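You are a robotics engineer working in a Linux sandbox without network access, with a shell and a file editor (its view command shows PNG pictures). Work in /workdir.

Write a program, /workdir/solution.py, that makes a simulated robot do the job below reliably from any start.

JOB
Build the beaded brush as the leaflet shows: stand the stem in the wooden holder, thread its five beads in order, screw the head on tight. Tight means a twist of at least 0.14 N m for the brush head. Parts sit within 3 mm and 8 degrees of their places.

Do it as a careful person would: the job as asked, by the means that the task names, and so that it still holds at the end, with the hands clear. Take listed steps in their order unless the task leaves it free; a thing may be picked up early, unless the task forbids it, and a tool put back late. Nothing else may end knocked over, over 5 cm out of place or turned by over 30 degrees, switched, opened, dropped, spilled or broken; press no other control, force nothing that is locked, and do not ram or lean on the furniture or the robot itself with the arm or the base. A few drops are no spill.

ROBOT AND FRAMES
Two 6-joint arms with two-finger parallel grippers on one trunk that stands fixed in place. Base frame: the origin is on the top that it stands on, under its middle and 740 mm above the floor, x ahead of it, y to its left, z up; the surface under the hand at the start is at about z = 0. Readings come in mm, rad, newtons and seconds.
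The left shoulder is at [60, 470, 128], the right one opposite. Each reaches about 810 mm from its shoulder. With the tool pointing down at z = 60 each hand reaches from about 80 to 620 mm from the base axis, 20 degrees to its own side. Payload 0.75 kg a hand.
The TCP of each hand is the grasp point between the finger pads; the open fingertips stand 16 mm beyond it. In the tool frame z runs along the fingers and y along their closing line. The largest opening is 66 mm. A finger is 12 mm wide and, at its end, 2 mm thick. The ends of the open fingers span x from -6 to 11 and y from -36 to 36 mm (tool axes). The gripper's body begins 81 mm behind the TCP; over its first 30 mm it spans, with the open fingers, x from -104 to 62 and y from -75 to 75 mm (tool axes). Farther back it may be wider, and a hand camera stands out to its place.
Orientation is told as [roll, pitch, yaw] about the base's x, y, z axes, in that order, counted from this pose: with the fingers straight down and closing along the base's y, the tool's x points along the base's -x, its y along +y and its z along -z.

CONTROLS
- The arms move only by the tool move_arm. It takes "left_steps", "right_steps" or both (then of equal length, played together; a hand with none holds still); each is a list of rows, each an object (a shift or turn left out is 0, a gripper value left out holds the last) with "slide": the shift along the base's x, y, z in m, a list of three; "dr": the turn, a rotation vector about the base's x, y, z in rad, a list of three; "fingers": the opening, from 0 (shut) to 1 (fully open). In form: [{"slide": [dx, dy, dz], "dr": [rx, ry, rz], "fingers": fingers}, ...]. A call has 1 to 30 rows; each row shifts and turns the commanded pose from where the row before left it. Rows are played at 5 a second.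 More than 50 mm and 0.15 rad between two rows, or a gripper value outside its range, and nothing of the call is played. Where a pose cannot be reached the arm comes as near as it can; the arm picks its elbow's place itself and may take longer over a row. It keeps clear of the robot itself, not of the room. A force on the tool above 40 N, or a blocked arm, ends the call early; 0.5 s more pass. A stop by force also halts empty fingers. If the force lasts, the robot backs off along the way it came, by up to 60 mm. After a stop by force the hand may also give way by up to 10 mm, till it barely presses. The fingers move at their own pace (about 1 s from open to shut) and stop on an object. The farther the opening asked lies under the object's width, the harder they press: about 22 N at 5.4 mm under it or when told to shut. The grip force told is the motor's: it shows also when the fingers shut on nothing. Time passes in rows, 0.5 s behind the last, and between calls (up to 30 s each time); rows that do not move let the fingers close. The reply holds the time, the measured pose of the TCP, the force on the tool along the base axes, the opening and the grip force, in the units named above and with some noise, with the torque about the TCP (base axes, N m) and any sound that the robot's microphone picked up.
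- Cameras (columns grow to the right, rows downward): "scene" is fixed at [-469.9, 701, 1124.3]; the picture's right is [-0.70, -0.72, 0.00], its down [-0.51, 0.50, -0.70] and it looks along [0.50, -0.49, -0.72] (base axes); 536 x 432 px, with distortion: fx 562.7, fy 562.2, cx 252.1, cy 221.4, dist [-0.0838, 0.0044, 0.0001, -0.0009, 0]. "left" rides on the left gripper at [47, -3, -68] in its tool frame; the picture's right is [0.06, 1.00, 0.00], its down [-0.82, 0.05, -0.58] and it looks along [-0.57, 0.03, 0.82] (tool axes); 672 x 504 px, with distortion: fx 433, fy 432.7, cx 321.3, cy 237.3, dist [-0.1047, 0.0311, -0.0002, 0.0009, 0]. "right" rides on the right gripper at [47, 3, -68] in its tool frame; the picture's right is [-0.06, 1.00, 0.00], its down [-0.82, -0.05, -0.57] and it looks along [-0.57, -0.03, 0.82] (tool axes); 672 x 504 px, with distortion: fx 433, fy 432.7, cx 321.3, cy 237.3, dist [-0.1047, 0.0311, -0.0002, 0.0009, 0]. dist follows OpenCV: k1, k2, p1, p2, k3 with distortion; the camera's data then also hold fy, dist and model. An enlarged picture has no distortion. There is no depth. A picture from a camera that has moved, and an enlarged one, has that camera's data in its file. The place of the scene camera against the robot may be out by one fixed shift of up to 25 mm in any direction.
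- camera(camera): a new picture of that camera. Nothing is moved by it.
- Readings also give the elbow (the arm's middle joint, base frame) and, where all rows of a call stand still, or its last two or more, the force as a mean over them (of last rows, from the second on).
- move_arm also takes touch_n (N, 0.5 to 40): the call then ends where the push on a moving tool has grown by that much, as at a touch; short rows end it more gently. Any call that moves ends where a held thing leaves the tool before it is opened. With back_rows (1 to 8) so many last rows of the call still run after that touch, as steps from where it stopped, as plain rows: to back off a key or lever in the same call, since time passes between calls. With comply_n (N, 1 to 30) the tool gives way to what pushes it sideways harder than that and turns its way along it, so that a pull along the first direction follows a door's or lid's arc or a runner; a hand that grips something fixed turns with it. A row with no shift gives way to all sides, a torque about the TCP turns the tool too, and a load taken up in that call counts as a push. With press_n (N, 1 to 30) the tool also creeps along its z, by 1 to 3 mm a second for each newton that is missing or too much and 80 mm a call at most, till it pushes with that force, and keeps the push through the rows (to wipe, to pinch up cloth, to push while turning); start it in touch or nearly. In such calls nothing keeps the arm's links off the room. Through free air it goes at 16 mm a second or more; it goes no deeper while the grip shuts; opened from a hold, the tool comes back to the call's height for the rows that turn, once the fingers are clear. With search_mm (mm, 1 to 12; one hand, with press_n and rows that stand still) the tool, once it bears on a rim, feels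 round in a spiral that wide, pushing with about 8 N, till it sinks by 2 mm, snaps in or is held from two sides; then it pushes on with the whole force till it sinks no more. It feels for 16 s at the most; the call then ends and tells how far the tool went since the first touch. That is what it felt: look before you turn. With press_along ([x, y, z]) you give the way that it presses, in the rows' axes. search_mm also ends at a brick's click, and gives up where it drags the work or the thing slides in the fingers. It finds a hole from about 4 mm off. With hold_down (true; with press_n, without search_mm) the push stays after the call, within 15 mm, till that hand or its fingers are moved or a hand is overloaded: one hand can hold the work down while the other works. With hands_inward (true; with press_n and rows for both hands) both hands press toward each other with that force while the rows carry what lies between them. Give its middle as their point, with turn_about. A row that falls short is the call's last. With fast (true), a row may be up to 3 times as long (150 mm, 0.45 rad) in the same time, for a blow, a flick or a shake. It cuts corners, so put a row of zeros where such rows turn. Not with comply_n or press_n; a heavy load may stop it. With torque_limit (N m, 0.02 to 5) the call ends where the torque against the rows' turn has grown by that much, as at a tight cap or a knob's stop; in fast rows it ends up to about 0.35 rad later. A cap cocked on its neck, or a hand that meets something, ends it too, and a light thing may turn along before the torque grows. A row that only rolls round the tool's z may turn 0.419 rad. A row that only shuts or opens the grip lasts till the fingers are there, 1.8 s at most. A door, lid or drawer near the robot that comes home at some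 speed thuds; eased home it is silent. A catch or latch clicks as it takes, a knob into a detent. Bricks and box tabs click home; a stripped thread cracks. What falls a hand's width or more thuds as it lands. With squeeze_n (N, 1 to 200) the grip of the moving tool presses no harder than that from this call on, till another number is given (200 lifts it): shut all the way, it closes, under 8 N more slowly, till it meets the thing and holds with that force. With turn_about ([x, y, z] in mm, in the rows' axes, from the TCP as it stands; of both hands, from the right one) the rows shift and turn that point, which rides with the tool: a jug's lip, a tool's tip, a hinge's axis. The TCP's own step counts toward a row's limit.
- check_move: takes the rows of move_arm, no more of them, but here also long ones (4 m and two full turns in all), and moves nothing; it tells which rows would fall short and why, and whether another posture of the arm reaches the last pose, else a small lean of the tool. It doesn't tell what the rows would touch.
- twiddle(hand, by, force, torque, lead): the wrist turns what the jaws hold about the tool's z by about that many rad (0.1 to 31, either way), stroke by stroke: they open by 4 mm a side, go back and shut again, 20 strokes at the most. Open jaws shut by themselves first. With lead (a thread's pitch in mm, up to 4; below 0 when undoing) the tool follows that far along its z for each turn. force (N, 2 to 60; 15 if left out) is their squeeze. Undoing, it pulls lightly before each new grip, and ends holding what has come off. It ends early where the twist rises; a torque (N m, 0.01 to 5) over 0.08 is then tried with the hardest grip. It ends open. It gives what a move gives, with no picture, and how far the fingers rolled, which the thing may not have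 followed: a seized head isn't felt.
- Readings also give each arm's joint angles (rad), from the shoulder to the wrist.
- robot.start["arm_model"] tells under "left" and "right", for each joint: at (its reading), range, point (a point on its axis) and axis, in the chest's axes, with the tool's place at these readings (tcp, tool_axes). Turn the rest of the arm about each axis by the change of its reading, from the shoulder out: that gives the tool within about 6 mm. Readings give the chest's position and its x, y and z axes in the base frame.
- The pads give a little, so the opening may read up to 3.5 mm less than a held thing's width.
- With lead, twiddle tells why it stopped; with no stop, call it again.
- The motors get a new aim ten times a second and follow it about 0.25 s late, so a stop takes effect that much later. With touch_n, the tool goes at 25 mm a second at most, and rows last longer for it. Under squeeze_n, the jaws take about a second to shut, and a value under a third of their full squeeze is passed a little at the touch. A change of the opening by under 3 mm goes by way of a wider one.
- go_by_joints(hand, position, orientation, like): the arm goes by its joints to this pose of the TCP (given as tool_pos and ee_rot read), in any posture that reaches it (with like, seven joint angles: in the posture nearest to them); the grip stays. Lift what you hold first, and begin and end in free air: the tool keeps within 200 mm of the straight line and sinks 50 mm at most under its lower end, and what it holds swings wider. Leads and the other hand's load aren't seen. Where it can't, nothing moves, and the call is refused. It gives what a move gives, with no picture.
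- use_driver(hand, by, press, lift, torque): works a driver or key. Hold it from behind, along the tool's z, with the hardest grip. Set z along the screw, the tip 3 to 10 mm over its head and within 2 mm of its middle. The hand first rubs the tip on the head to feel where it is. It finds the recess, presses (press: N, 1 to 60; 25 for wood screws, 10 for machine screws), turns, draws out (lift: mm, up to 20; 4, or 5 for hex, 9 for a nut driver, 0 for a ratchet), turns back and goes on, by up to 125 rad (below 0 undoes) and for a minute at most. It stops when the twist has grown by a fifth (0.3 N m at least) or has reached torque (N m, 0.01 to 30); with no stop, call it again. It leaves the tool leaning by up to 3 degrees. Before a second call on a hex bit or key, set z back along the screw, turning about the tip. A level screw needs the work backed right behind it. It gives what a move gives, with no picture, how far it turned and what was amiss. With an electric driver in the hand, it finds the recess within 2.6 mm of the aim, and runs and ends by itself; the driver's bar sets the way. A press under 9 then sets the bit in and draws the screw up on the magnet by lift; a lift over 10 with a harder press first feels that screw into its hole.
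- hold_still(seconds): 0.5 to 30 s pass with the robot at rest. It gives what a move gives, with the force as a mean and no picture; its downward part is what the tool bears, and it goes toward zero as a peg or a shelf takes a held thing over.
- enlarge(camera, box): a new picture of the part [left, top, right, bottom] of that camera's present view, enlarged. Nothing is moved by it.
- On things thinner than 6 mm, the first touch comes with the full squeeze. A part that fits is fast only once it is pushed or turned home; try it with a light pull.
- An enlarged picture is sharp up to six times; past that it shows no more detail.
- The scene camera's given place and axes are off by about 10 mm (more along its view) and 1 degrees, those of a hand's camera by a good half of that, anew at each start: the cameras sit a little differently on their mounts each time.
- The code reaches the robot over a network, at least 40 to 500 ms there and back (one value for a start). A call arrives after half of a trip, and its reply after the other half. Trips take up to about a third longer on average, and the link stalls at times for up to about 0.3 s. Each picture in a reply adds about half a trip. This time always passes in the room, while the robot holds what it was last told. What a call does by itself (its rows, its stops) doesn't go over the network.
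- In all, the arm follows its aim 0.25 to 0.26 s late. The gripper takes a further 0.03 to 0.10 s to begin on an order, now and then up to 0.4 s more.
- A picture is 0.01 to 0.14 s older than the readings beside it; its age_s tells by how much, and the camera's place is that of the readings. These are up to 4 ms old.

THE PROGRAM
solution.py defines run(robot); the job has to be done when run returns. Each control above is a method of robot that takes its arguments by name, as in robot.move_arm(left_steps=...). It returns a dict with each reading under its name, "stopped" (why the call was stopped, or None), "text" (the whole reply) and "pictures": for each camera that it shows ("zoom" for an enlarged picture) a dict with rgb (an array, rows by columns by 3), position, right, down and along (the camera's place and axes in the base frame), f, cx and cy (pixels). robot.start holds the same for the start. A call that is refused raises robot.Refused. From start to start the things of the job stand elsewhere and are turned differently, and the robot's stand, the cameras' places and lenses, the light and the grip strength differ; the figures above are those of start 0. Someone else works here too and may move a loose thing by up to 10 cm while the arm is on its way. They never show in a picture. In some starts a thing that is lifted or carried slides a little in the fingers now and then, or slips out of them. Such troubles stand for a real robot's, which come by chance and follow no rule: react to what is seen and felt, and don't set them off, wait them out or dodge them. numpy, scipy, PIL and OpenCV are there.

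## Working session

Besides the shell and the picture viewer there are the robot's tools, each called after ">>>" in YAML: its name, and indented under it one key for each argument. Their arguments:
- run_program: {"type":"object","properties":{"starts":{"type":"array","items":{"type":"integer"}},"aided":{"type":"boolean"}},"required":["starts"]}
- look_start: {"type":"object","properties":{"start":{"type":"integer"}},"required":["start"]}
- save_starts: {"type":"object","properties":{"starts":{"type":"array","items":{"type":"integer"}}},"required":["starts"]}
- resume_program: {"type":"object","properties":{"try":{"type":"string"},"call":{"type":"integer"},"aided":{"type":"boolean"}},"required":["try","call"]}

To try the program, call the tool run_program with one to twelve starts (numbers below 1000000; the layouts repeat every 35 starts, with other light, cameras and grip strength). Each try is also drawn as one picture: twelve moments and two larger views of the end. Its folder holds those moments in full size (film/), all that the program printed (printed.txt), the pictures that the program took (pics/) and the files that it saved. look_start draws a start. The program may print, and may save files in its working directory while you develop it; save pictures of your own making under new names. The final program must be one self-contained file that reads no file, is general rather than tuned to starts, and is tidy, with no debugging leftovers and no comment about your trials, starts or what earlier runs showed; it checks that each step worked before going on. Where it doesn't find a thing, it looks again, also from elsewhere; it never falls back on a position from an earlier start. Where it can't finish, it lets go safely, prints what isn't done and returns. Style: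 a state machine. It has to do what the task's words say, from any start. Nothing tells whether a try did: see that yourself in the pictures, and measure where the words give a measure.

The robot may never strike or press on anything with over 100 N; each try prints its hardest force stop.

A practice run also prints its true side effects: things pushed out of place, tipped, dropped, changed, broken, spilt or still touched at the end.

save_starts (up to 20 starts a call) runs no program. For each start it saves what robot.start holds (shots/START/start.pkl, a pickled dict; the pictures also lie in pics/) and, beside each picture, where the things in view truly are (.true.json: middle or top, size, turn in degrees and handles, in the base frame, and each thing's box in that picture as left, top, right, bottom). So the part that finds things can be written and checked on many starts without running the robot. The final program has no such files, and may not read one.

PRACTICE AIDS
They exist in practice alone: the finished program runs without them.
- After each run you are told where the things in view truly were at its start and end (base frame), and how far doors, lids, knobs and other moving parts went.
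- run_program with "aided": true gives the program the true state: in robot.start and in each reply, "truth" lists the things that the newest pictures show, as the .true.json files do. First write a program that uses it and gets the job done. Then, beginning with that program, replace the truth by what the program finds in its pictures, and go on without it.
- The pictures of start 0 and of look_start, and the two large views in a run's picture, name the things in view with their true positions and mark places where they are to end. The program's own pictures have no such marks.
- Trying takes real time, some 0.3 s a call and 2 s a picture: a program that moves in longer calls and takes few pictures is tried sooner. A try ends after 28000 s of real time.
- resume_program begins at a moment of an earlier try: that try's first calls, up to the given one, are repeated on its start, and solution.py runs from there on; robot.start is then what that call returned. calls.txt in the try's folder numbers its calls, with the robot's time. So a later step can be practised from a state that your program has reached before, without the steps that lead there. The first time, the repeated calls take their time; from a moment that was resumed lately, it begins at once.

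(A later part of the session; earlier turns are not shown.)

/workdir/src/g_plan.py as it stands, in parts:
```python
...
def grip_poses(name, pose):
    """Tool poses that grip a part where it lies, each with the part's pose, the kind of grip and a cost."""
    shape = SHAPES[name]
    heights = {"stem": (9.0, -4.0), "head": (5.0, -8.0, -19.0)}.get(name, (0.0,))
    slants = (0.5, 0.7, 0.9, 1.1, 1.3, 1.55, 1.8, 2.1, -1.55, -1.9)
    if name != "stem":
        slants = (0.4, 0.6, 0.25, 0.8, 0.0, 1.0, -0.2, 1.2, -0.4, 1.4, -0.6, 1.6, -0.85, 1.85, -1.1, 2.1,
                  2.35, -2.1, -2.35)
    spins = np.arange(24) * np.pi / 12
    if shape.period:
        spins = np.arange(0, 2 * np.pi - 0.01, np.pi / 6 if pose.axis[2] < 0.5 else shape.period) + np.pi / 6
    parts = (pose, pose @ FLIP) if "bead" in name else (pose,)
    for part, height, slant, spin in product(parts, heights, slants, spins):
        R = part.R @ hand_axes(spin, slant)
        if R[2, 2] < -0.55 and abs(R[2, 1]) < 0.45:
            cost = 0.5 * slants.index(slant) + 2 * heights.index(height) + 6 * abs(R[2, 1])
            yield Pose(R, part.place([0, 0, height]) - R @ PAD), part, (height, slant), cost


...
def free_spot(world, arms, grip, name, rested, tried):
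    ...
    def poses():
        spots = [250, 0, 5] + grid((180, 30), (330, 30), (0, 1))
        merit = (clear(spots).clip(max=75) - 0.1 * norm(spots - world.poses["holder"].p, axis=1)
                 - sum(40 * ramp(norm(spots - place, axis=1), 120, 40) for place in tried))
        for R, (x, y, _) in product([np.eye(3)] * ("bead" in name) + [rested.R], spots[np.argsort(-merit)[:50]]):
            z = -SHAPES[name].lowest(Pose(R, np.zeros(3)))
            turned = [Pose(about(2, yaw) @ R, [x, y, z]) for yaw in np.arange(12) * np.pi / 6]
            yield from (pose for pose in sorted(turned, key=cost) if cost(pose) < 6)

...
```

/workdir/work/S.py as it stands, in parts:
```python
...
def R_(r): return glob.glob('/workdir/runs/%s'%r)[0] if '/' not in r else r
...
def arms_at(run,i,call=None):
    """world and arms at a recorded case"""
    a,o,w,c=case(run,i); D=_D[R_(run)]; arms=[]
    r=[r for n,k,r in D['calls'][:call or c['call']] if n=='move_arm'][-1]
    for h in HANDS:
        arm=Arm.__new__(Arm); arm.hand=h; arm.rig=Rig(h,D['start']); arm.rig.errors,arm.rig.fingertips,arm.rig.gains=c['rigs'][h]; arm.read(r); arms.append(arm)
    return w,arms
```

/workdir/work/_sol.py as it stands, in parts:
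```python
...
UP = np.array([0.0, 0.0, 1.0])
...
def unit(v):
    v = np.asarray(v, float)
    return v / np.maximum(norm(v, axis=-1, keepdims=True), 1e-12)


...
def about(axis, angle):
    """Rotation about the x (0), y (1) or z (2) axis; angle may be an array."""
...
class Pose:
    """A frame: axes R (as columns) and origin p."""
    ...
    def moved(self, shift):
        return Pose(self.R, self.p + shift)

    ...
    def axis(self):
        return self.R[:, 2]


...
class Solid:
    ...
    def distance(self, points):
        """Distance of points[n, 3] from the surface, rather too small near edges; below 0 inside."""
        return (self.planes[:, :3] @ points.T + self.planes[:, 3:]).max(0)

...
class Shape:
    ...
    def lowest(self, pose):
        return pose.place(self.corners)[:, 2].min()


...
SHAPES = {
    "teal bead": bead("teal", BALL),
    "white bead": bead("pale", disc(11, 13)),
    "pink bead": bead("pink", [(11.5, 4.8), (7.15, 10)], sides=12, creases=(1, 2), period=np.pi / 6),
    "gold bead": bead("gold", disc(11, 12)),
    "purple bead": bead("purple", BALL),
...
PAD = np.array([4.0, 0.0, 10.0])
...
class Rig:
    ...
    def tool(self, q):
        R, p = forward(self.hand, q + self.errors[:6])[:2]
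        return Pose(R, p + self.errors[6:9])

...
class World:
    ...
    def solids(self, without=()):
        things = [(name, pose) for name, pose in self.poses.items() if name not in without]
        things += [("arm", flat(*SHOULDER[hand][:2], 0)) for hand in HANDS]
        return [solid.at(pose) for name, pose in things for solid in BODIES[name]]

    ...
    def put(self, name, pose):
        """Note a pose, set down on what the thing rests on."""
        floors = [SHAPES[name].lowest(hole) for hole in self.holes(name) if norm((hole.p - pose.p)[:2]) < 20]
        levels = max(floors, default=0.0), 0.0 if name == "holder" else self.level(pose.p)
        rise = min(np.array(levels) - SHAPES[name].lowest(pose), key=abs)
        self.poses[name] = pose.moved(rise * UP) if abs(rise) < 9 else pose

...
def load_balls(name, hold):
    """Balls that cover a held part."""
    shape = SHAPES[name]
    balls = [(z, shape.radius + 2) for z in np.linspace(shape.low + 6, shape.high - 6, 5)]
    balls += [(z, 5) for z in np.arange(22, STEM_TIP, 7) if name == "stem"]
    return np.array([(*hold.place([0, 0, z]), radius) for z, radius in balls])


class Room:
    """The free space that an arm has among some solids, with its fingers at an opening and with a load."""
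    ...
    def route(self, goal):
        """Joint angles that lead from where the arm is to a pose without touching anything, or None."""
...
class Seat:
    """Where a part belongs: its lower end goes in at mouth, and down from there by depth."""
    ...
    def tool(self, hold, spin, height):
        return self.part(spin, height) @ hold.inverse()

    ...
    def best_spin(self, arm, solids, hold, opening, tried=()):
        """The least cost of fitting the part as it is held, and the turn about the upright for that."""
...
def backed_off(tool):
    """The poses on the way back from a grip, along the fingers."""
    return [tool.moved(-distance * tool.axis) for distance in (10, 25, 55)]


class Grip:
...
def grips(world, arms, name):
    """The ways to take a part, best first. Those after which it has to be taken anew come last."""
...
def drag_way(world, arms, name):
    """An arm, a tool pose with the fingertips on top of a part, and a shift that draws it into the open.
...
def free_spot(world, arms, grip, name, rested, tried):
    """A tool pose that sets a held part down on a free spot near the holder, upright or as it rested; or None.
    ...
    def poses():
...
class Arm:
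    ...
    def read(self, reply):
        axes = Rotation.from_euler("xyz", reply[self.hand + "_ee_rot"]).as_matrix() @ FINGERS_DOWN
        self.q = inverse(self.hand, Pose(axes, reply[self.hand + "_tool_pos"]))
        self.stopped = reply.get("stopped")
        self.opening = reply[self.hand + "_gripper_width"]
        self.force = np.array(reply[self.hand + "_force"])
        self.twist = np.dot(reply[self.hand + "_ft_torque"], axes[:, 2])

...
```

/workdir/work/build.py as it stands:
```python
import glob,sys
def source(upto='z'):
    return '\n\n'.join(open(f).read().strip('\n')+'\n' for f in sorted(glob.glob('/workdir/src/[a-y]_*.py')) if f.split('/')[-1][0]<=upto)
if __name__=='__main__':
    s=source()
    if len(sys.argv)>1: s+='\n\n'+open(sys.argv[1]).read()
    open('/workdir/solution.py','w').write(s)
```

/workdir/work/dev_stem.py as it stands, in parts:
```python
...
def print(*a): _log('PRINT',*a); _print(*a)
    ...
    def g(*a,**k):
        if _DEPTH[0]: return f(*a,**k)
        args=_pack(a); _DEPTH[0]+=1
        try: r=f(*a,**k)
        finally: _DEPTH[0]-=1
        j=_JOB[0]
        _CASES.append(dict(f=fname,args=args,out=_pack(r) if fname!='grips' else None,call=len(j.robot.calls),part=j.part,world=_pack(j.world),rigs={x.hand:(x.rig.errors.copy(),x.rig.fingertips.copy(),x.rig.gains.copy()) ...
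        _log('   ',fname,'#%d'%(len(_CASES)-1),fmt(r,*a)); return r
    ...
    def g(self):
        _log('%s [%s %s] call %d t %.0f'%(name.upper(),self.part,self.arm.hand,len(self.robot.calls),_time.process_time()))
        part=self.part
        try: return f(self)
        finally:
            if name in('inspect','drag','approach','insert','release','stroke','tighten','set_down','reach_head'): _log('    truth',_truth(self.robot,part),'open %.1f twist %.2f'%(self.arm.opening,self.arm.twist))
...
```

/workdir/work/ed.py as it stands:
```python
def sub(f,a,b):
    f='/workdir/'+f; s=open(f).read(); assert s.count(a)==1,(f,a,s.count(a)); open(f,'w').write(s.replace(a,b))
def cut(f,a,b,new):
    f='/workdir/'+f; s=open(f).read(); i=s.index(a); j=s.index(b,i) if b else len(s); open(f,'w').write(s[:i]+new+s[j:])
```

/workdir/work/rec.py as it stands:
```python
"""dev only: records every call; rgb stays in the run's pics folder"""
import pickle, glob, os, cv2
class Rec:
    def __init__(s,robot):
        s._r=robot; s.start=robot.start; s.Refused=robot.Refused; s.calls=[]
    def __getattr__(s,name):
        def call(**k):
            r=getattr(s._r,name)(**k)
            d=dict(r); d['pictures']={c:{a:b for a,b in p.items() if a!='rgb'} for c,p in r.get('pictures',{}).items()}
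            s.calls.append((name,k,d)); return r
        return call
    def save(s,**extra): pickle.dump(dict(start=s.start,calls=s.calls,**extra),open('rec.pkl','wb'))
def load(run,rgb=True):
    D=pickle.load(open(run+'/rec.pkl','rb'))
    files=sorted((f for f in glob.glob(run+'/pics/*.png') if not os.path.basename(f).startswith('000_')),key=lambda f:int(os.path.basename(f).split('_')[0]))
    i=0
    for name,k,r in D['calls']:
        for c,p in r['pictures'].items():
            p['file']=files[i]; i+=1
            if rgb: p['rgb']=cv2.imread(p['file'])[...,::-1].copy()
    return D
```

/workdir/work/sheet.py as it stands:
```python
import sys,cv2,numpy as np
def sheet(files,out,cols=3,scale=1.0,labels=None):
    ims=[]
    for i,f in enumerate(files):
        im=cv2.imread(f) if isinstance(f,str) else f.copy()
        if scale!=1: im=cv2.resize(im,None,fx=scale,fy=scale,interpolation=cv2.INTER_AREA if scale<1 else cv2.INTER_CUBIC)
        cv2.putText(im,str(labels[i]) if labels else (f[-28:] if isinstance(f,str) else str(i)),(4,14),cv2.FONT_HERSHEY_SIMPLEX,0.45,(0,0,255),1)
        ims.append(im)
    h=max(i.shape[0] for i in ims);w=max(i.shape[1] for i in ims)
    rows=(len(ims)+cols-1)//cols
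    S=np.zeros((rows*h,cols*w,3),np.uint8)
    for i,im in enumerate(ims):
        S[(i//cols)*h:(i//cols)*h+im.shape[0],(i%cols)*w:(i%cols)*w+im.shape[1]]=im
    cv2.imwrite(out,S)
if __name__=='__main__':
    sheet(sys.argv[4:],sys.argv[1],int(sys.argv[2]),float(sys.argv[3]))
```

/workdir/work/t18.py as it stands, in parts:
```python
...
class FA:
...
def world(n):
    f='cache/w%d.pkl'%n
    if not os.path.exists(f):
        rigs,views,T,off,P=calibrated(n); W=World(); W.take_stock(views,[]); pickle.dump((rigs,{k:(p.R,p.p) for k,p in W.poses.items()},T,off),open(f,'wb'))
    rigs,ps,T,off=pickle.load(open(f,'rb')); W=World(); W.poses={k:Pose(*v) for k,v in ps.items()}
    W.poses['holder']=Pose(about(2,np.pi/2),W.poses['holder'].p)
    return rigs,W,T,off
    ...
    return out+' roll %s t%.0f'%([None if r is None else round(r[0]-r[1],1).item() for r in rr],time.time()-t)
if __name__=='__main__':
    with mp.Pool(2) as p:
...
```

>>> run_program:
  starts: [156,159,161,191,196]
  aided: true

```text
start 156: the program ran to its end; ended at 545 s after 387 calls; force stops 0; side effects: none; picture: runs/039_start156/film.png
truly, at the start (base frame, mm): brush stem middle [37.0, -262.0, 68.0], turned -68.0 degrees; teal bead middle [260.0, -36.0, 9.0], turned 50.0 degrees; white bead middle [179.0, -235.0, 7.0], turned -175.0 degrees; pink bead middle [156.0, 302.0, 10.0], turned 61.0 degrees; gold bead middle [247.0, -275.0, 6.0], turned 132.0 degrees; purple bead middle [52.0, 136.0, 9.0], turned 45.0 degrees; brush head middle [154.0, -186.0, 35.0], turned 36.0 degrees; leaflet middle [430.0, -76.0, 133.0], turned -84.0 degrees; parts board middle [170.0, 110.0, 9.0], turned -90.0 degrees; orange bead middle [195.0, 160.0, 19.0], turned -90.0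 degrees; black bead middle [145.0, 135.0, 17.0], turned -90.0 degrees; parts board middle [49.0, -290.0, 12.0], turned -68.0 degrees
truly, at the end (base frame, mm): brush stem middle [180.0, -100.0, 72.0], turned -90.0 degrees; teal bead middle [260.0, -36.0, 9.0], turned 50.0 degrees; white bead middle [179.0, -235.0, 7.0], turned -175.0 degrees; pink bead middle [156.0, 302.0, 10.0], turned 61.0 degrees; gold bead middle [247.0, -275.0, 6.0], turned 132.0 degrees; purple bead middle [52.0, 136.0, 9.0], turned 45.0 degrees; brush head middle [154.0, -186.0, 35.0], turned 36.0 degrees; parts board middle [49.0, -290.0, 12.0], turned -68.0 degrees; orange bead middle [195.0, 160.0, 19.0], turned -90.0 degrees; black bead middle [145.0, 135.0, 17.0], turned -90.0 degrees
stem: it left the fingers
stem: looking again
Not done: the teal bead is not fitted, the white bead is not fitted, the pink bead is not fitted, the gold bead is not fitted, the purple bead is not fitted, the head is not fitted, the head is not tight.

start 159: the program ran to its end; ended at 305 s after 202 calls; force stops 0; side effects: none; picture: runs/039_start159/film.png
truly, at the start (base frame, mm): brush stem middle [186.0, -290.0, 68.0], turned -76.0 degrees; teal bead middle [29.0, -185.0, 9.0], turned 41.0 degrees; white bead middle [365.0, 84.0, 7.0], turned 69.0 degrees; pink bead middle [-9.0, 91.0, 10.0], turned 110.0 degrees; gold bead middle [239.0, -23.0, 6.0], turned 62.0 degrees; purple bead middle [221.0, 243.0, 9.0], turned 154.0 degrees; brush head middle [110.0, -140.0, 35.0], turned -31.0 degrees; leaflet middle [393.0, -181.0, 133.0], turned -94.0 degrees; parts board middle [194.0, -319.0, 12.0], turned -76.0 degrees; orange bead middle [195.0, 160.0, 19.0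], turned -90.0 degrees
truly, at the end (base frame, mm): brush stem middle [180.0, -100.0, 72.0], turned 150.0 degrees; teal bead middle [29.0, -185.0, 9.0], turned 41.0 degrees; white bead middle [365.0, 84.0, 7.0], turned 69.0 degrees; pink bead middle [-9.0, 91.0, 10.0], turned 110.0 degrees; gold bead middle [239.0, -23.0, 6.0], turned 62.0 degrees; purple bead middle [221.0, 243.0, 9.0], turned 154.0 degrees; brush head middle [110.0, -140.0, 35.0], turned -32.0 degrees; parts board middle [194.0, -320.0, 12.0], turned -76.0 degrees; leaflet middle [393.0, -181.0, 133.0], turned -94.0 degrees; orange bead middle [195.0, 160.0, 19.0], turned -90.0 degrees; black bead middle [145.0, 135.0, 17.0], turned -90.0 degrees
stem: it left the fingers
stem: looking again
Not done: the teal bead is not fitted, the white bead is not fitted, the pink bead is not fitted, the gold bead is not fitted, the purple bead is not fitted, the head is not fitted, the head is not tight.

start 161: the program ran to its end; ended at 275 s after 207 calls; force stops 0; side effects: none; picture: runs/039_start161/film.png
truly, at the start (base frame, mm): brush stem middle [104.0, -213.0, 68.0], turned -69.0 degrees; white bead middle [291.0, 2.0, 7.0], turned -21.0 degrees; pink bead middle [138.0, 40.0, 10.0], turned 148.0 degrees; gold bead middle [202.0, -189.0, 6.0], turned 5.0 degrees; purple bead middle [129.0, -74.0, 9.0], turned -129.0 degrees; brush head middle [195.0, -123.0, 35.0], turned -160.0 degrees; orange bead middle [245.0, 210.0, 19.0], turned -90.0 degrees; black bead middle [195.0, 185.0, 17.0], turned -90.0 degrees; parts board middle [220.0, 160.0, 9.0], turned -90.0 degrees; parts board middle [115.0, -241.0, 12.0], turned -69.0 degrees; leaflet middle [443.0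, -59.0, 133.0], turned -85.0 degrees
truly, at the end (base frame, mm): brush stem middle [230.0, -50.0, 72.0], turned 30.0 degrees; white bead middle [291.0, 2.0, 7.0], turned -21.0 degrees; pink bead middle [145.0, 47.0, 10.0], turned 152.0 degrees; gold bead middle [202.0, -189.0, 6.0], turned 5.0 degrees; purple bead middle [129.0, -74.0, 9.0], turned -129.0 degrees; brush head middle [195.0, -123.0, 35.0], turned -160.0 degrees; orange bead middle [245.0, 210.0, 19.0], turned -90.0 degrees; parts board middle [114.0, -240.0, 12.0], turned -69.0 degrees; black bead middle [195.0, 185.0, 17.0], turned -90.0 degrees; parts board middle [220.0, 160.0, 9.0], turned -90.0 degrees
stem: it left the fingers
stem: looking again
Not done: the teal bead is not fitted, the white bead is not fitted, the pink bead is not fitted, the gold bead is not fitted, the purple bead is not fitted, the head is not fitted, the head is not tight.

start 191: the program ran to its end; ended at 1148 s after 753 calls; force stops 0; side effects: none; picture: runs/039_start191/film.png
truly, at the start (base frame, mm): brush stem middle [38.0, -262.0, 68.0], turned -68.0 degrees; teal bead middle [260.0, -36.0, 9.0], turned 50.0 degrees; white bead middle [179.0, -235.0, 7.0], turned -175.0 degrees; pink bead middle [156.0, 302.0, 10.0], turned 61.0 degrees; gold bead middle [247.0, -275.0, 6.0], turned 132.0 degrees; purple bead middle [52.0, 136.0, 9.0], turned 45.0 degrees; brush head middle [154.0, -186.0, 35.0], turned 36.0 degrees; leaflet middle [430.0, -76.0, 133.0], turned -84.0 degrees; parts board middle [49.0, -290.0, 12.0], turned -68.0 degrees; orange bead middle [195.0, 160.0, 19.0], turned -90.0 degrees
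truly, at the end (base frame, mm): brush stem middle [46.0, 259.0, 7.0], turned -121.0 degrees; teal bead middle [263.0, 1.0, 9.0], turned 29.0 degrees; white bead middle [179.0, -235.0, 7.0], turned -175.0 degrees; pink bead middle [156.0, 302.0, 10.0], turned 61.0 degrees; gold bead middle [247.0, -275.0, 6.0], turned 132.0 degrees; purple bead middle [52.0, 136.0, 9.0], turned 45.0 degrees; brush head middle [154.0, -186.0, 35.0], turned 36.0 degrees; parts board middle [65.0, -251.0, 12.0], turned -81.0 degrees; orange bead middle [195.0, 160.0, 19.0], turned -90.0 degrees; black bead middle [145.0, 135.0, 17.0], turned -90.0 degrees
stem: it left the fingers
stem: looking again
stem: it left the fingers
stem: looking again
stem: it left the fingers
stem: looking again
stem: it left the fingers
stem: looking again
Not done: the stem is not fitted, the teal bead is not fitted, the white bead is not fitted, the pink bead is not fitted, the gold bead is not fitted, the purple bead is not fitted, the head is not fitted, the head is not tight.

start 196: the program ran to its end; ended at 299 s after 199 calls; force stops 0; side effects: none; picture: runs/039_start196/film.png
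truly, at the start (base frame, mm): brush stem middle [104.0, -213.0, 68.0], turned -69.0 degrees; white bead middle [291.0, 2.0, 7.0], turned -21.0 degrees; pink bead middle [138.0, 40.0, 10.0], turned 148.0 degrees; gold bead middle [202.0, -189.0, 6.0], turned 5.0 degrees; purple bead middle [129.0, -74.0, 9.0], turned -129.0 degrees; brush head middle [195.0, -123.0, 35.0], turned -160.0 degrees; orange bead middle [245.0, 210.0, 19.0], turned -90.0 degrees; parts board middle [115.0, -241.0, 12.0], turned -69.0 degrees; black bead middle [195.0, 185.0, 17.0], turned -90.0 degrees; parts board middle [220.0, 160.0, 9.0], turned -90.0 degrees
truly, at the end (base frame, mm): brush stem middle [230.0, -50.0, 72.0], turned 150.0 degrees; teal bead middle [65.0, -94.0, 9.0], turned 129.0 degrees; white bead middle [291.0, 2.0, 7.0], turned -21.0 degrees; pink bead middle [138.0, 40.0, 10.0], turned 148.0 degrees; gold bead middle [202.0, -189.0, 6.0], turned 5.0 degrees; purple bead middle [129.0, -74.0, 9.0], turned -129.0 degrees; brush head middle [195.0, -123.0, 35.0], turned -160.0 degrees; orange bead middle [245.0, 210.0, 19.0], turned -90.0 degrees; parts board middle [114.0, -241.0, 12.0], turned -69.0 degrees; black bead middle [195.0, 185.0, 17.0], turned -90.0 degrees; parts board middle [220.0, 160.0, 9.0], turned -90.0 degrees
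stem: it left the fingers
stem: looking again
Not done: the teal bead is not fitted, the white bead is not fitted, the pink bead is not fitted, the gold bead is not fitted, the purple bead is not fitted, the head is not fitted, the head is not tight.
```

```bash
cd /workdir && cut -c1-200 runs/039_start191/log.txt | grep -v '^    lower' | awk '/^    grips/{g=$0; n++; next} {if(n){print g " (x" n ")"; n=0} print}' | head -190
```

```text
BEGIN [stem right] call 0 t 0
DROPS {'stem': 2, 'teal bead': 5, 'white bead': None, 'pink bead': None, 'gold bead': None, 'purple bead': None, 'head': 2, 'count': 0}
CALIBRATE [stem left] call 4 t 0
    take_stock #0 missing []
FIND_HOLDER [stem left] call 38 t 7
    recognise #1 holder [ 182.7 -100.9   11.7] tilt 0 yaw 90 edges 0.59
MAKE_ROOM [stem right] call 52 t 8
INSPECT [stem right] call 52 t 8
    recognise #2 stem [  41.2 -263.3   23.1] tilt 0 yaw 53 edges 0.47
    truth [38.0, -262.0, 68.0] tilt 0 yaw -68.0 open 66.1 twist 0.07
PLAN [stem right] call 63 t 9
    grips #3 11 right slant 0.50 open 39 (x1)
APPROACH [stem right] call 67 t 9
    sharpen #4 stem d[1.  0.3 0.3] tilt 0 edges 0.62
    truth [38.0, -262.0, 68.0] tilt 0 yaw -68.0 open 38.9 twist -0.10
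GRASP [stem right] call 76 t 9
CARRY [stem right] call 79 t 9
    find_load #5 d[ 0.4 -0.   0.3] turn [-0.2 -1.7 -0.6] share 0.52
PRINT INJECT drop stem at [  42.9 -262.6   78.7]
PRINT stem: it left the fingers
RECOVER [stem right] call 84 t 10
SEARCH [stem right] call 87 t 10
PRINT stem: looking again
    take_stock #6 missing []
INSPECT [stem left] call 133 t 14
    recognise #7 stem [211.8 -11.7   9.3] tilt 95 yaw 145 edges 0.53
    truth [248.0, -31.0, 7.0] tilt 95 yaw -120.0 open 65.8 twist -0.02
PLAN [stem right] call 145 t 20
    grips #8 20 left slant 1.55 open 29 (x1)
APPROACH [stem left] call 152 t 21
    sharpen #9 stem d[-0.6  2.1 -0.1] tilt 93 edges 0.61
    truth [248.0, -31.0, 7.0] tilt 95 yaw -120.0 open 29.1 twist -0.05
GRASP [stem left] call 162 t 21
CARRY [stem left] call 165 t 21
    find_load #10 d[0.3 0.1 1. ] turn [-0.   2.1 -0.6] share 0.59
SET_DOWN [stem left] call 166 t 21
    grips #160 16 left slant 1.10 open 39 (x150)
    truth [245.0, -27.0, 30.0] tilt 95 yaw -120.0 open 29.1 twist -0.02
INSPECT [stem left] call 181 t 42
    recognise #161 stem [  70.8 -120.7    9.2] tilt 92 yaw -67 edges 0.52
    truth [86.0, -81.0, 7.0] tilt 95 yaw -29.0 open 65.8 twist -0.02
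PLAN [stem right] call 194 t 49
    grips #162 16 right slant 1.55 open 39 (x1)
APPROACH [stem right] call 198 t 50
    sharpen #163 stem d[-0.9 -0.9  0.4] tilt 93 edges 0.61
    truth [86.0, -81.0, 7.0] tilt 95 yaw -29.0 open 38.9 twist 0.01
GRASP [stem right] call 208 t 50
CARRY [stem right] call 211 t 50
    find_load #164 d[ 0.1 -0.2 -0.4] turn [-0.   2.2 -0.5] share 0.59
SET_DOWN [stem right] call 212 t 50
    grips #172 22 right slant 0.90 open 29 (x8)
    truth [87.0, -82.0, 38.0] tilt 95 yaw -30.0 open 39.2 twist -0.01
INSPECT [stem right] call 227 t 52
    recognise #173 stem [ 278.1 -119.6    9. ] tilt 100 yaw -59 edges 0.49
    truth [252.0, -83.0, 7.0] tilt 95 yaw 30.0 open 66.1 twist 0.07
PLAN [stem right] call 237 t 59
    grips #174 20 right slant 1.55 open 39 (x1)
APPROACH [stem right] call 241 t 59
    sharpen #175 stem d[ 1.  -0.6  0.2] tilt 96 edges 0.62
    truth [252.0, -83.0, 7.0] tilt 95 yaw 30.0 open 38.9 twist 0.00
GRASP [stem right] call 250 t 60
CARRY [stem right] call 253 t 60
    find_load #176 d[ 0.6 -0.1  0.4] turn [-0.6 -1.6  0.4] share 0.63
SET_DOWN [stem right] call 254 t 60
    grips #232 12 right slant 1.55 open 39 (x56)
    truth [253.0, -86.0, 35.0] tilt 95 yaw 28.0 open 39.2 twist 0.01
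INSPECT [stem right] call 268 t 68
    recognise #233 stem [ 191.4 -329.6   10.2] tilt 93 yaw -160 edges 0.49
    truth [232.0, -328.0, 7.0] tilt 95 yaw -90.0 open 66.1 twist -0.01
PLAN [stem right] call 278 t 75
    grips #234 11 right slant 1.30 open 39 (x1)
APPROACH [stem right] call 282 t 75
    sharpen #235 stem d[-1.2 -0.3  1.3] tilt 92 edges 0.59
    truth [232.0, -328.0, 7.0] tilt 95 yaw -90.0 open 38.9 twist -0.01
GRASP [stem right] call 291 t 76
CARRY [stem right] call 294 t 76
    find_load #236 d[-0.2 -0.1 -0.3] turn [-0.1  0.7 -0.3] share 0.56
SET_DOWN [stem right] call 295 t 76
    grips #264 26 right slant 1.30 open 39 (x28)
    truth [231.0, -329.0, 41.0] tilt 95 yaw -90.0 open 39.2 twist -0.01
INSPECT [stem right] call 311 t 81
    recognise #265 stem [ 280. -208.   10.] tilt 95 yaw -80 edges 0.56
    truth [276.0, -164.0, 7.0] tilt 95 yaw -1.0 open 66.1 twist -0.02
PLAN [stem right] call 321 t 88
    grips #266 18 right slant 0.90 open 39 (x1)
APPROACH [stem right] call 325 t 88
    sharpen #267 stem d[ 0.9 -0.2  1.4] tilt 93 edges 0.60
    truth [276.0, -164.0, 7.0] tilt 95 yaw -1.0 open 38.9 twist 0.02
GRASP [stem right] call 336 t 88
CARRY [stem right] call 339 t 88
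    find_load #268 d[-0.2  0.1 -0.2] turn [ 0.  -0.4 -0.1] share 0.44
PRINT stem: it left the fingers
RECOVER [stem right] call 342 t 89
    STOP stopped in row 2 (right hand): the held thing left the tool; the commanded pose is now the measured one
SEARCH [stem right] call 346 t 89
PRINT stem: looking again
    take_stock #269 missing []
INSPECT [stem left] call 395 t 94
    recognise #270 stem [ 273.1 -174.2   10. ] tilt 92 yaw -95 edges 0.50
    truth [277.0, -131.0, 7.0] tilt 95 yaw 82.0 open 66.1 twist 0.00
PLAN [stem right] call 407 t 102
    grips #271 18 right slant 1.10 open 39 (x1)
APPROACH [stem right] call 411 t 102
    sharpen #272 stem d[ 0.8 -0.3  2.6] tilt 95 edges 0.56
    truth [277.0, -131.0, 7.0] tilt 95 yaw 82.0 open 38.9 twist -0.02
GRASP [stem right] call 421 t 102
CARRY [stem right] call 424 t 102
    find_load #273 d[-0.1 -0.1  0.6] turn [ 0.7 -1.6 -0.8] share 0.56
SET_DOWN [stem right] call 425 t 102
    grips #281 16 right slant 0.90 open 39 (x8)
    truth [277.0, -129.0, 41.0] tilt 95 yaw 80.0 open 39.2 twist -0.03
INSPECT [stem right] call 445 t 105
    recognise #282 stem [279.2 182.8   9.7] tilt 95 yaw 36 edges 0.46
    truth [272.0, 137.0, 7.0] tilt 95 yaw -98.0 open 66.1 twist -0.04
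PLAN [stem left] call 458 t 112
    grips #283 23 left slant 1.10 open 39 (x1)
APPROACH [stem left] call 462 t 112
    sharpen #284 stem d[ 0.9  0.9 -3.6] tilt 94 edges 0.49
    truth [272.0, 137.0, 7.0] tilt 95 yaw -98.0 open 38.9 twist 0.04
GRASP [stem left] call 471 t 112
PRINT stem: it left the fingers
RECOVER [stem left] call 474 t 112
    STOP stopped in row 2 (left hand): the held thing left the tool; the commanded pose is now the measured one
SEARCH [stem left] call 478 t 112
PRINT stem: looking again
    take_stock #285 missing []
INSPECT [stem right] call 527 t 117
    recognise #286 stem [279.2 181.1   9.7] tilt 95 yaw 90 edges 0.55
    truth [281.0, 135.0, 7.0] tilt 95 yaw -88.0 open 66.1 twist 0.00
PLAN [stem left] call 539 t 124
    grips #287 10 left slant 1.80 open 39 (x1)
APPROACH [stem left] call 543 t 124
    sharpen #288 stem d[ 0.2  0.1 -0.1] tilt 97 edges 0.63
    truth [281.0, 135.0, 7.0] tilt 95 yaw -88.0 open 38.9 twist -0.02
GRASP [stem left] call 555 t 125
CARRY [stem left] call 558 t 125
    find_load #289 d[ 0.7  0.1 -0.1] turn [-0.1  0.  -0.4] share 0.61
SET_DOWN [stem left] call 559 t 125
    grips #439 16 left slant 0.90 open 39 (x150)
    truth [281.0, 135.0, 41.0] tilt 94 yaw -86.0 open 38.9 twist -0.04
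INSPECT [stem left] call 582 t 142
    recognise #440 stem [397.9 211.1   9.4] tilt 93 yaw -101 edges 0.51
    truth [418.0, 247.0, 7.0] tilt 95 yaw 62.0 open 65.8 twist -0.00
PLAN [stem left] call 595 t 149
    grips #441 9 left slant 0.90 open 39 (x1)
APPROACH [stem left] call 599 t 149
    sharpen #442 stem d[0.2 0.3 0.5] tilt 91 edges 0.58
    truth [418.0, 247.0, 7.0] tilt 95 yaw 62.0 open 38.9 twist 0.02
GRASP [stem left] call 608 t 149
PRINT stem: it left the fingers
RECOVER [stem left] call 610 t 149
    STOP stopped in row 2 (left hand): the held thing left the tool; the commanded pose is now the measured one
SEARCH [stem left] call 614 t 149
PRINT stem: looking again
    take_stock #443 missing []
INSPECT [stem right] call 657 t 153
    recognise #444 stem [398.  208.9   9.2] tilt 94 yaw -133 edges 0.51
    truth [420.0, 244.0, 7.0] tilt 95 yaw 59.0 open 66.1 twist -0.01
PLAN [stem left] call 669 t 160
    grips #445 8 left slant 0.90 open 39 (x1)
APPROACH [stem left] call 673 t 160
    sharpen #446 stem d[-0.  -0.5 -1.2] tilt 92 edges 0.57
    truth [420.0, 244.0, 7.0] tilt 95 yaw 59.0 open 38.6 twist 0.07
GRASP [stem left] call 686 t 160
CARRY [stem left] call 689 t 160
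    find_load #447 d[ 1.9  0.  -1.4] turn [-0.2 -0.6  0.3] share 0.49
SET_DOWN [stem left] call 690 t 161
    grips #597 16 left slant 0.90 open 39 (x150)
    truth [420.0, 245.0, 33.0] tilt 94 yaw 47.0 open 39.2 twist 0.02
INSPECT [stem left] call 705 t 179
    recognise #598 stem [250.3 300.4  10.8] tilt 95 yaw -175 edges 0.52
    truth [294.0, 298.0, 7.0] tilt 95 yaw -1.0 open 66.1 twist 0.03
PLAN [stem left] call 715 t 186
    grips #599 16 left slant 0.90 open 39 (x1)
APPROACH [stem left] call 719 t 186
    sharpen #600 stem d[-0.  -0.7  0.4] tilt 92 edges 0.58
    truth [294.0, 298.0, 7.0] tilt 95 yaw -1.0 open 38.9 twist 0.06
GRASP [stem left] call 729 t 186
CARRY [stem left] call 732 t 186
    find_load #601 d[ 0.9  0.  -0.5] turn [-0.   0.5  0.2] share 0.45
SET_DOWN [stem left] call 733 t 187
    truth [293.0, 298.0, 41.0] tilt 95 yaw -3.0 open 19.3 twist 0.04
FINISH [stem left] call 733 t 187
    grips #682 8 left slant 1.10 open 39 (x81)
PRINT Not done: the stem is not fitted, the teal bead is not fitted, the white bead is not fitted, the pink bead is not fitted, the gold bead is not fitted, the purple bead is not fitted, the head is 
```

View /workdir/runs/039_start191/film.png

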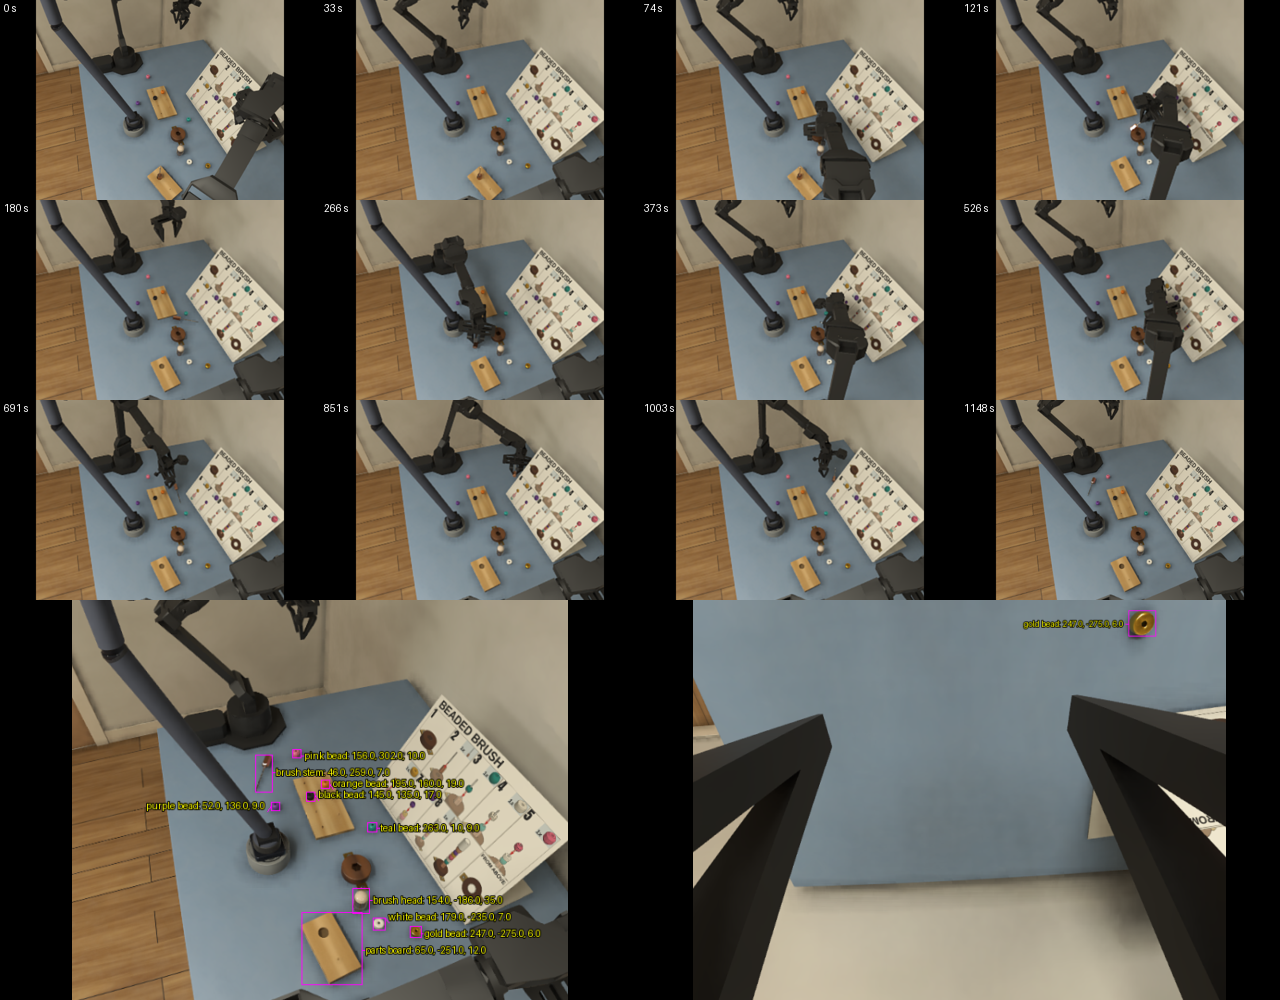

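```bash
cd /workdir/work && export OMP_NUM_THREADS=1 OPENBLAS_NUM_THREADS=1 && cat > t81.py <<'E'
from S import *
D=load(R_('039_start191'),False)
for a,b,h in ((74,86,'right'),(160,167,'left'),(334,347,'right'),(419,426,'right'),(469,479,'left'),(606,615,'left'),(684,690,'left'),(727,733,'left')):
    print('--')
    for i in range(a,b):
        n,k,r=D['calls'][i]
        rows=k.get(h+'_steps',[])
        print(i,n,len(rows),rows[0].get('fingers','') if rows else '','t %.1f'%r['time_s'],r[h+'_tool_pos'],'w',r[h+'_gripper_width'],'F',r[h+'_finger_force'],r[h+'_force'],(r.get('stopped') or '')[:60],[l for l in r['text'].split('\n') if 'sound' in l])
E
python3 t81.py
```

```text
--
74 move_arm 3  t 108.1 [46.2, -264.7, 46.7] w 38.9 F 0.1 [1.0, 0.3, 6.0]  []
75 move_arm 3  t 109.3 [45.0, -266.0, 44.7] w 38.9 F 0.0 [2.6, 2.1, 1.6]  []
76 move_arm 2 0.0 t 110.7 [44.8, -266.0, 44.6] w 16.8 F 31.9 [2.3, 1.8, 4.0]  []
77 move_arm 6  t 112.5 [44.1, -266.3, 59.4] w 16.8 F 31.9 [1.2, 0.8, -8.9]  []
78 move_arm 5  t 114.2 [44.1, -265.9, 79.2] w 16.8 F 32.1 [1.5, 1.0, -9.1]  []Traceback (most recent call last):
  File "/workdir/work/t81.py", line 8, in <module>
    print(i,n,len(rows),rows[0].get('fingers','') if rows else '','t %.1f'%r['time_s'],r[h+'_tool_pos'],'w',r[h+'_gripper_width'],'F',r[h+'_finger_force'],r[h+'_force'],(r.get('stopped') or '')[:60],[l for l in r['text'].split('\n') if 'sound' in l])
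                                                                           ~^^^^^^^^^^
KeyError: 'time_s'
```

```bash
cd /workdir/work && export OMP_NUM_THREADS=1 OPENBLAS_NUM_THREADS=1 && sed -i 's/        rows=k.get/        if n!="move_arm": print(i,n); continue\n        rows=k.get/' t81.py && python3 t81.py
```

```text
--
74 move_arm 3  t 108.1 [46.2, -264.7, 46.7] w 38.9 F 0.1 [1.0, 0.3, 6.0]  []
75 move_arm 3  t 109.3 [45.0, -266.0, 44.7] w 38.9 F 0.0 [2.6, 2.1, 1.6]  []
76 move_arm 2 0.0 t 110.7 [44.8, -266.0, 44.6] w 16.8 F 31.9 [2.3, 1.8, 4.0]  []
77 move_arm 6  t 112.5 [44.1, -266.3, 59.4] w 16.8 F 31.9 [1.2, 0.8, -8.9]  []
78 move_arm 5  t 114.2 [44.1, -265.9, 79.2] w 16.8 F 32.1 [1.5, 1.0, -9.1]  []
79 enlarge
80 check_move
81 move_arm 2 0.5575757575757575 t 116.7 [44.0, -265.6, 79.4] w 37.0 F 0.0 [0.3, -2.3, -0.4]  []
82 move_arm 2 0.0 t 118.1 [44.1, -265.6, 79.4] w 2.8 F 31.8 [-0.4, -2.6, -0.3]  []
83 move_arm 10  t 120.7 [204.7, -78.4, 82.4] w 2.5 F 31.4 [-8.3, -11.4, 0.8]  []
84 move_arm 2 0.0 t 121.8 [205.0, -78.4, 82.4] w 2.8 F 31.9 [-7.0, -10.2, 1.3]  []
85 move_arm 2 0.6060606060606061 t 123.2 [206.4, -78.8, 81.5] w 39.8 F 0.1 [-5.9, -8.1, 0.5]  []
--
160 move_arm 3  t 225.4 [222.3, -18.6, 19.7] w 29.1 F 0.1 [0.9, -5.0, 4.3]  []
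161 move_arm 3  t 226.8 [221.3, -17.8, 18.1] w 29.1 F 0.1 [1.7, -5.4, 3.8]  []
162 move_arm 2 0.0 t 228.0 [221.2, -17.7, 17.8] w 19.3 F 31.9 [2.3, -3.1, 5.0]  []
163 move_arm 6  t 229.9 [219.9, -14.8, 21.7] w 19.3 F 31.9 [-0.6, 1.3, -7.7]  []
164 move_arm 5  t 231.5 [218.7, -14.2, 41.4] w 19.3 F 31.9 [0.0, 0.6, -7.2]  []
165 enlarge
166 check_move
--
334 move_arm 3  t 514.9 [282.1, -187.4, 23.3] w 38.9 F 0.0 [-1.0, 1.3, 1.6]  []
335 move_arm 3  t 516.1 [282.0, -187.7, 23.6] w 38.9 F 0.1 [2.1, 2.8, -0.7]  []
336 move_arm 2 0.0 t 517.5 [281.6, -188.6, 23.5] w 19.3 F 32.3 [3.5, 6.7, 2.7]  []
337 move_arm 6  t 519.3 [282.2, -189.6, 33.7] w 19.3 F 31.7 [-0.3, 0.6, -7.0]  []
338 move_arm 5  t 520.9 [282.9, -188.4, 51.5] w 19.3 F 32.3 [-0.1, 0.1, -7.5]  []
339 enlarge
340 check_move
341 move_arm 4  t 522.9 [283.6, -155.1, 98.1] w 3.1 F 0.1 [-5.6, -10.7, -0.4]  []
342 move_arm 2 0.0 t 523.9 [283.7, -155.0, 98.1] w 0.0 F 24.8 [0.7, 0.5, 0.0] stopped in row 2 (right hand): the held thing left the tool; []
343 move_arm 2 0.0 t 524.9 [283.8, -155.1, 98.1] w 0.0 F 24.9 [0.1, 0.2, -0.3]  []
344 move_arm 2 0.6060606060606061 t 526.3 [283.7, -155.1, 98.1] w 40.0 F 0.1 [0.1, -0.2, -0.7]  []
345 move_arm 6  t 528.1 [282.1, -134.7, 120.2] w 40.0 F 0.2 [-4.9, -14.0, -2.0]  []
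346 move_arm 2 1.0 t 529.5 [281.6, -133.7, 120.9] w 66.1 F 0.1 [-3.3, -8.0, 1.3]  []
--
419 move_arm 3  t 624.9 [277.4, -159.6, 21.6] w 38.9 F 0.0 [6.3, 12.3, -3.6]  []
420 move_arm 3  t 626.1 [277.0, -160.3, 20.3] w 38.9 F 0.1 [5.5, 10.3, -1.4]  []
421 move_arm 2 0.0 t 627.5 [276.4, -160.3, 20.0] w 19.3 F 32.5 [2.2, 4.8, 0.2]  []
422 move_arm 6  t 629.3 [277.6, -160.3, 35.3] w 19.3 F 31.9 [1.4, 2.1, -7.8]  []
423 move_arm 5  t 630.9 [278.3, -158.5, 54.8] w 19.3 F 31.7 [0.3, 0.5, -8.0]  []
424 enlarge
425 check_move
--
469 move_arm 3  t 704.7 [275.8, 159.7, 17.2] w 39.2 F 0.4 [2.1, -13.1, 9.3]  []
470 move_arm 3  t 706.0 [275.7, 159.7, 17.2] w 38.9 F 0.1 [2.2, -11.3, 6.3]  []
471 move_arm 2 0.0 t 707.4 [276.8, 161.5, 16.4] w 19.3 F 31.8 [0.5, -5.1, 2.1]  []
472 move_arm 6  t 709.2 [277.2, 162.4, 29.3] w 19.3 F 31.5 [-0.6, 1.8, -8.3]  []
473 move_arm 5  t 710.9 [277.6, 162.1, 50.4] w 7.0 F 0.0 [-0.3, 1.6, -6.5]  []
474 move_arm 2 0.0 t 711.9 [277.7, 161.9, 50.7] w 0.0 F 24.9 [1.9, -4.1, 0.8] stopped in row 2 (left hand): the held thing left the tool;  []
475 move_arm 2 0.0 t 712.9 [277.7, 161.9, 50.6] w 0.0 F 25.1 [1.8, -4.8, 0.1]  []
476 move_arm 2 0.6060606060606061 t 714.9 [277.6, 162.0, 50.5] w 40.0 F 0.1 [1.5, -4.0, 1.1]  []
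477 move_arm 6  t 716.8 [273.4, 147.3, 74.7] w 40.0 F 0.0 [-2.0, 5.4, -3.4]  []
478 move_arm 2 1.0 t 718.6 [273.8, 147.1, 74.9] w 66.1 F 0.0 [-1.1, 2.0, -1.1]  []
--
606 move_arm 3  t 915.5 [404.3, 226.8, 14.4] w 38.9 F 0.1 [-3.5, 1.6, 2.9]  []
607 move_arm 3  t 916.7 [405.1, 225.6, 12.2] w 38.9 F 0.1 [-4.4, 2.2, 3.0]  []
608 move_arm 2 0.0 t 918.1 [405.6, 225.6, 11.7] w 19.3 F 32.0 [-0.1, 0.6, 4.1]  []
609 move_arm 5  t 919.8 [405.5, 223.8, 29.8] w 0.0 F 0.0 [-3.6, 0.2, -3.3]  []
610 move_arm 2 0.0 t 920.7 [405.6, 224.5, 29.5] w 0.0 F 25.2 [-1.7, 0.9, 0.7] stopped in row 2 (left hand): the held thing left the tool;  []
611 move_arm 2 0.0 t 921.7 [405.6, 224.5, 29.5] w 0.0 F 25.4 [-0.8, 0.1, -0.4]  []
612 move_arm 2 0.6060606060606061 t 923.1 [405.6, 224.4, 29.6] w 40.0 F 0.0 [-1.5, 0.0, -0.8]  []
613 move_arm 5  t 924.7 [412.1, 241.9, 46.0] w 40.0 F 0.1 [-1.3, -1.2, -6.1]  []
614 move_arm 2 1.0 t 926.1 [412.4, 241.9, 46.7] w 66.1 F 0.1 [0.7, -0.5, -5.8]  []
--
684 move_arm 3  t 1021.4 [405.1, 221.6, 11.2] w 38.6 F 0.0 [-10.7, 3.9, 7.8]  []
685 move_arm 3  t 1022.7 [405.1, 221.6, 11.3] w 38.6 F 0.1 [-10.2, 3.5, 5.8]  []
686 move_arm 2 0.0 t 1024.1 [406.1, 221.8, 11.2] w 19.3 F 31.9 [-7.6, 2.1, 5.1]  []
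687 move_arm 5  t 1025.7 [404.9, 223.3, 16.8] w 19.3 F 32.0 [0.1, 0.1, -7.1]  []
688 move_arm 5  t 1027.3 [404.9, 223.9, 36.7] w 19.3 F 31.9 [-1.6, -0.6, -7.4]  []
689 enlarge
--
727 move_arm 3  t 1100.8 [272.2, 299.4, 16.0] w 38.9 F 0.0 [2.4, -1.7, 3.0]  []
728 move_arm 3  t 1102.0 [271.7, 299.7, 16.0] w 38.9 F 0.1 [4.1, -2.2, -1.5]  []
729 move_arm 2 0.0 t 1103.4 [271.3, 299.8, 15.9] w 19.3 F 32.1 [4.4, -1.6, -0.3]  []
730 move_arm 6  t 1105.3 [269.5, 300.0, 29.2] w 19.3 F 32.2 [-0.3, -0.5, -8.4]  []
731 move_arm 5  t 1107.0 [270.1, 299.6, 49.6] w 19.3 F 31.7 [1.0, -1.0, -7.2]  []
732 enlarge
```

```bash
cd /workdir && grep -l "held thing left" runs/*/log.txt; grep -c "held thing left" runs/*/log.txt | grep -v ':0'; ls runs | wc -l; grep -h "left the fingers" runs/*/log.txt | wc -l; grep -h "INJECT" runs/*/log.txt | wc -l; for f in runs/*/log.txt; do a=$(grep -c "left the fingers" $f); b=$(grep -c INJECT $f); [ $a != $b ] && echo $f $a $b; done
```

```text
runs/039_start191/log.txt
runs/039_start191/log.txt:3
149
37
39
runs/035_start143/log.txt 2 3
runs/035_start145/log.txt 0 1
runs/035_start147/log.txt 2 4
runs/036_start150/log.txt 1 2
runs/039_start191/log.txt 4 1
```

```bash
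cd /workdir/work && export OMP_NUM_THREADS=1 OPENBLAS_NUM_THREADS=1 && cat > t82.py <<'E'
# lying stems with noisy measurements: steps till a fitting grip
from S import *
import multiprocessing as mp
from t18 import FA,world
def noisy(pose,g):
    if pose.axis[2]>0.9: return pose
    side=unit(np.cross(UP,pose.axis))
    yaw=np.arctan2(pose.axis[1],pose.axis[0])
    R=about(2,yaw+g.normal(0,.03))@about(1,np.radians(95+g.normal(-.7,2.2)))@about(2,np.pi/6+g.normal(0,.12))
    p=Pose(R,pose.p); p.p[2]-=SHAPES['stem'].lowest(p); return p
def one(k):
    n=[16,21,8,12,14,0,29,22,19,4][k%10]; g=np.random.default_rng(k); name='stem'
    rigs,W,T,off=world(n); arms=[FA(r) for r in rigs.values()]; t=time.time()
    home=W.poses[name].p; H=W.poses['holder'].p
    while True:
        xy=(home+g.uniform()*(H-home))[:2]+g.normal(0,50,2)
        R=about(2,g.uniform(0,7))@about(1,np.radians(95))@about(2,np.pi/6)
        pose=Pose(R,[*xy,0]); pose.p[2]=-SHAPES[name].lowest(pose)
        b=load_balls(name,pose)
        if min((s.distance(b[:,:3])-b[:,3]+2).min() for s in W.solids([name]))>0: break
    W.poses[name]=pose; out='%3d L%d '%(k,n); ok=False; sd=dr=0; tried=[]
    while sd<8 and dr<5:
        W.poses[name]=noisy(W.poses[name],g)
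        G=[g_ for g_ in grips(W,arms,name)[:40] if Room(g_.arm,W.solids(),g_.opening).route(backed_off(g_.tool)[-1])]
        if not G:
            w=drag_way(W,arms,name); dr+=1
            if not w: out+=' NODRAG'; break
            out+=' drag'; W.poses[name]=W.poses[name].moved(w[2]); continue
        gr=G[0]; rested=gr.tool@gr.hold
        a=g.normal(0,.04); gr.hold=Pose(about(1,a),PAD-about(1,a)@PAD)@gr.hold
        out+=' %s%.2f'%(gr.arm.hand[0],np.arctan2(-gr.hold.axis[0],-gr.hold.axis[2]))
        if Seat(name,W.poses["holder"]).best_spin(gr.arm,W.solids([name]),gr.hold,gr.opening)[0]<99: ok=True; break
        goal=free_spot(W,arms,gr,name,rested,tried); sd+=1; tried+=[goal.p] if goal else []
        if not goal: out+=' NOSPOT'; break
        W.put(name,goal@gr.hold); out+=' UP' if W.poses[name].axis[2]>.9 else ' lay'
    return out+(' OK' if ok else ' FAIL')+' t%.0f'%(time.time()-t),sd,ok
if __name__=='__main__':
    with mp.Pool(2) as p:
        res=p.map(one,range(int(sys.argv[1]),int(sys.argv[2])),1)
    for o,sd,ok in res:
        if sd>2 or not ok: print(o)
    print('set downs',np.bincount([r[1] for r in res]),'ok',sum(r[2] for r in res),'of',len(res))
E
time timeout 560 python3 t82.py 0 40
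```

```text
set downs [15 20  5] ok 40 of 40
real	0m25.159s
user	0m44.226s
sys	0m1.878s
```

```bash
cd /workdir/work && export OMP_NUM_THREADS=1 OPENBLAS_NUM_THREADS=1 && python3 - <<'E'
s=open('t82.py').read()
s=s.replace("""    rigs,W,T,off=world(n); arms=[FA(r) for r in rigs.values()]; t=time.time()
""","""    if k%2: rigs,W,T,off=world(n); arms=[FA(r) for r in rigs.values()]
    else:
        run=['039_start191','038_start156','038_start161'][k//2%3]; n=int(run[-3:]); W,A=arms_at(run,3); arms=[FA(a.rig) for a in A]
    t=time.time()
""").replace("[k%10]","[k//2%10]")
open('t82.py','w').write(s)
E
time timeout 560 python3 t82.py 0 60
cp -r ../src /tmp/src_b && python3 - <<'E'
from ed import *
sub('src/g_plan.py','(0.5, 0.7, 0.9, 1.1, 1.3,','(0.5, 0.7, 0.9, 1.0, 1.1, 1.3,')
sub('src/g_plan.py','product([np.eye(3)] * ("bead" in name) + [rested.R], spots','product([np.eye(3), rested.R], spots')
E
time timeout 560 python3 t82.py 0 60
```

```text
  0 L191  drag r1.60 lay l1.16 lay l1.11 lay l0.85 OK t4
  8 L156  drag r2.07 lay r1.48 lay r1.09 lay r1.27 lay r0.88 OK t5
 18 L191  l1.12 lay l1.14 lay l1.12 lay l0.92 OK t2
 21 L16  r1.26 lay r1.13 lay r0.94 lay r0.95 lay r0.90 OK t4
 24 L191  r1.84 lay r1.11 lay r0.92 lay r1.59 lay r1.02 lay l1.12 lay l0.89 OK t18
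 28 L161  r1.80 lay r1.09 lay l1.09 lay l0.86 OK t25
 41 L16  r1.79 lay r1.57 lay r1.15 lay r0.84 OK t2
 56 L156  r1.15 lay r1.26 lay l1.16 lay l0.90 OK t2
set downs [16 27  9  5  2  0  1] ok 60 of 60
  8 L156  drag r2.07 lay r1.48 lay r1.09 UP r0.51 OK t3
 13 L29  r1.79 lay r1.61 lay r1.05 UP l0.44 OK t4
set downs [16 36  6  2] ok 60 of 60
real	1m24.348s
user	2m45.142s
sys	0m0.844s

real	0m54.750s
user	1m47.309s
sys	0m0.856s
```

```bash
cd /workdir && python3 work/build.py work/dev_stem.py
```

```text
(no output)
```

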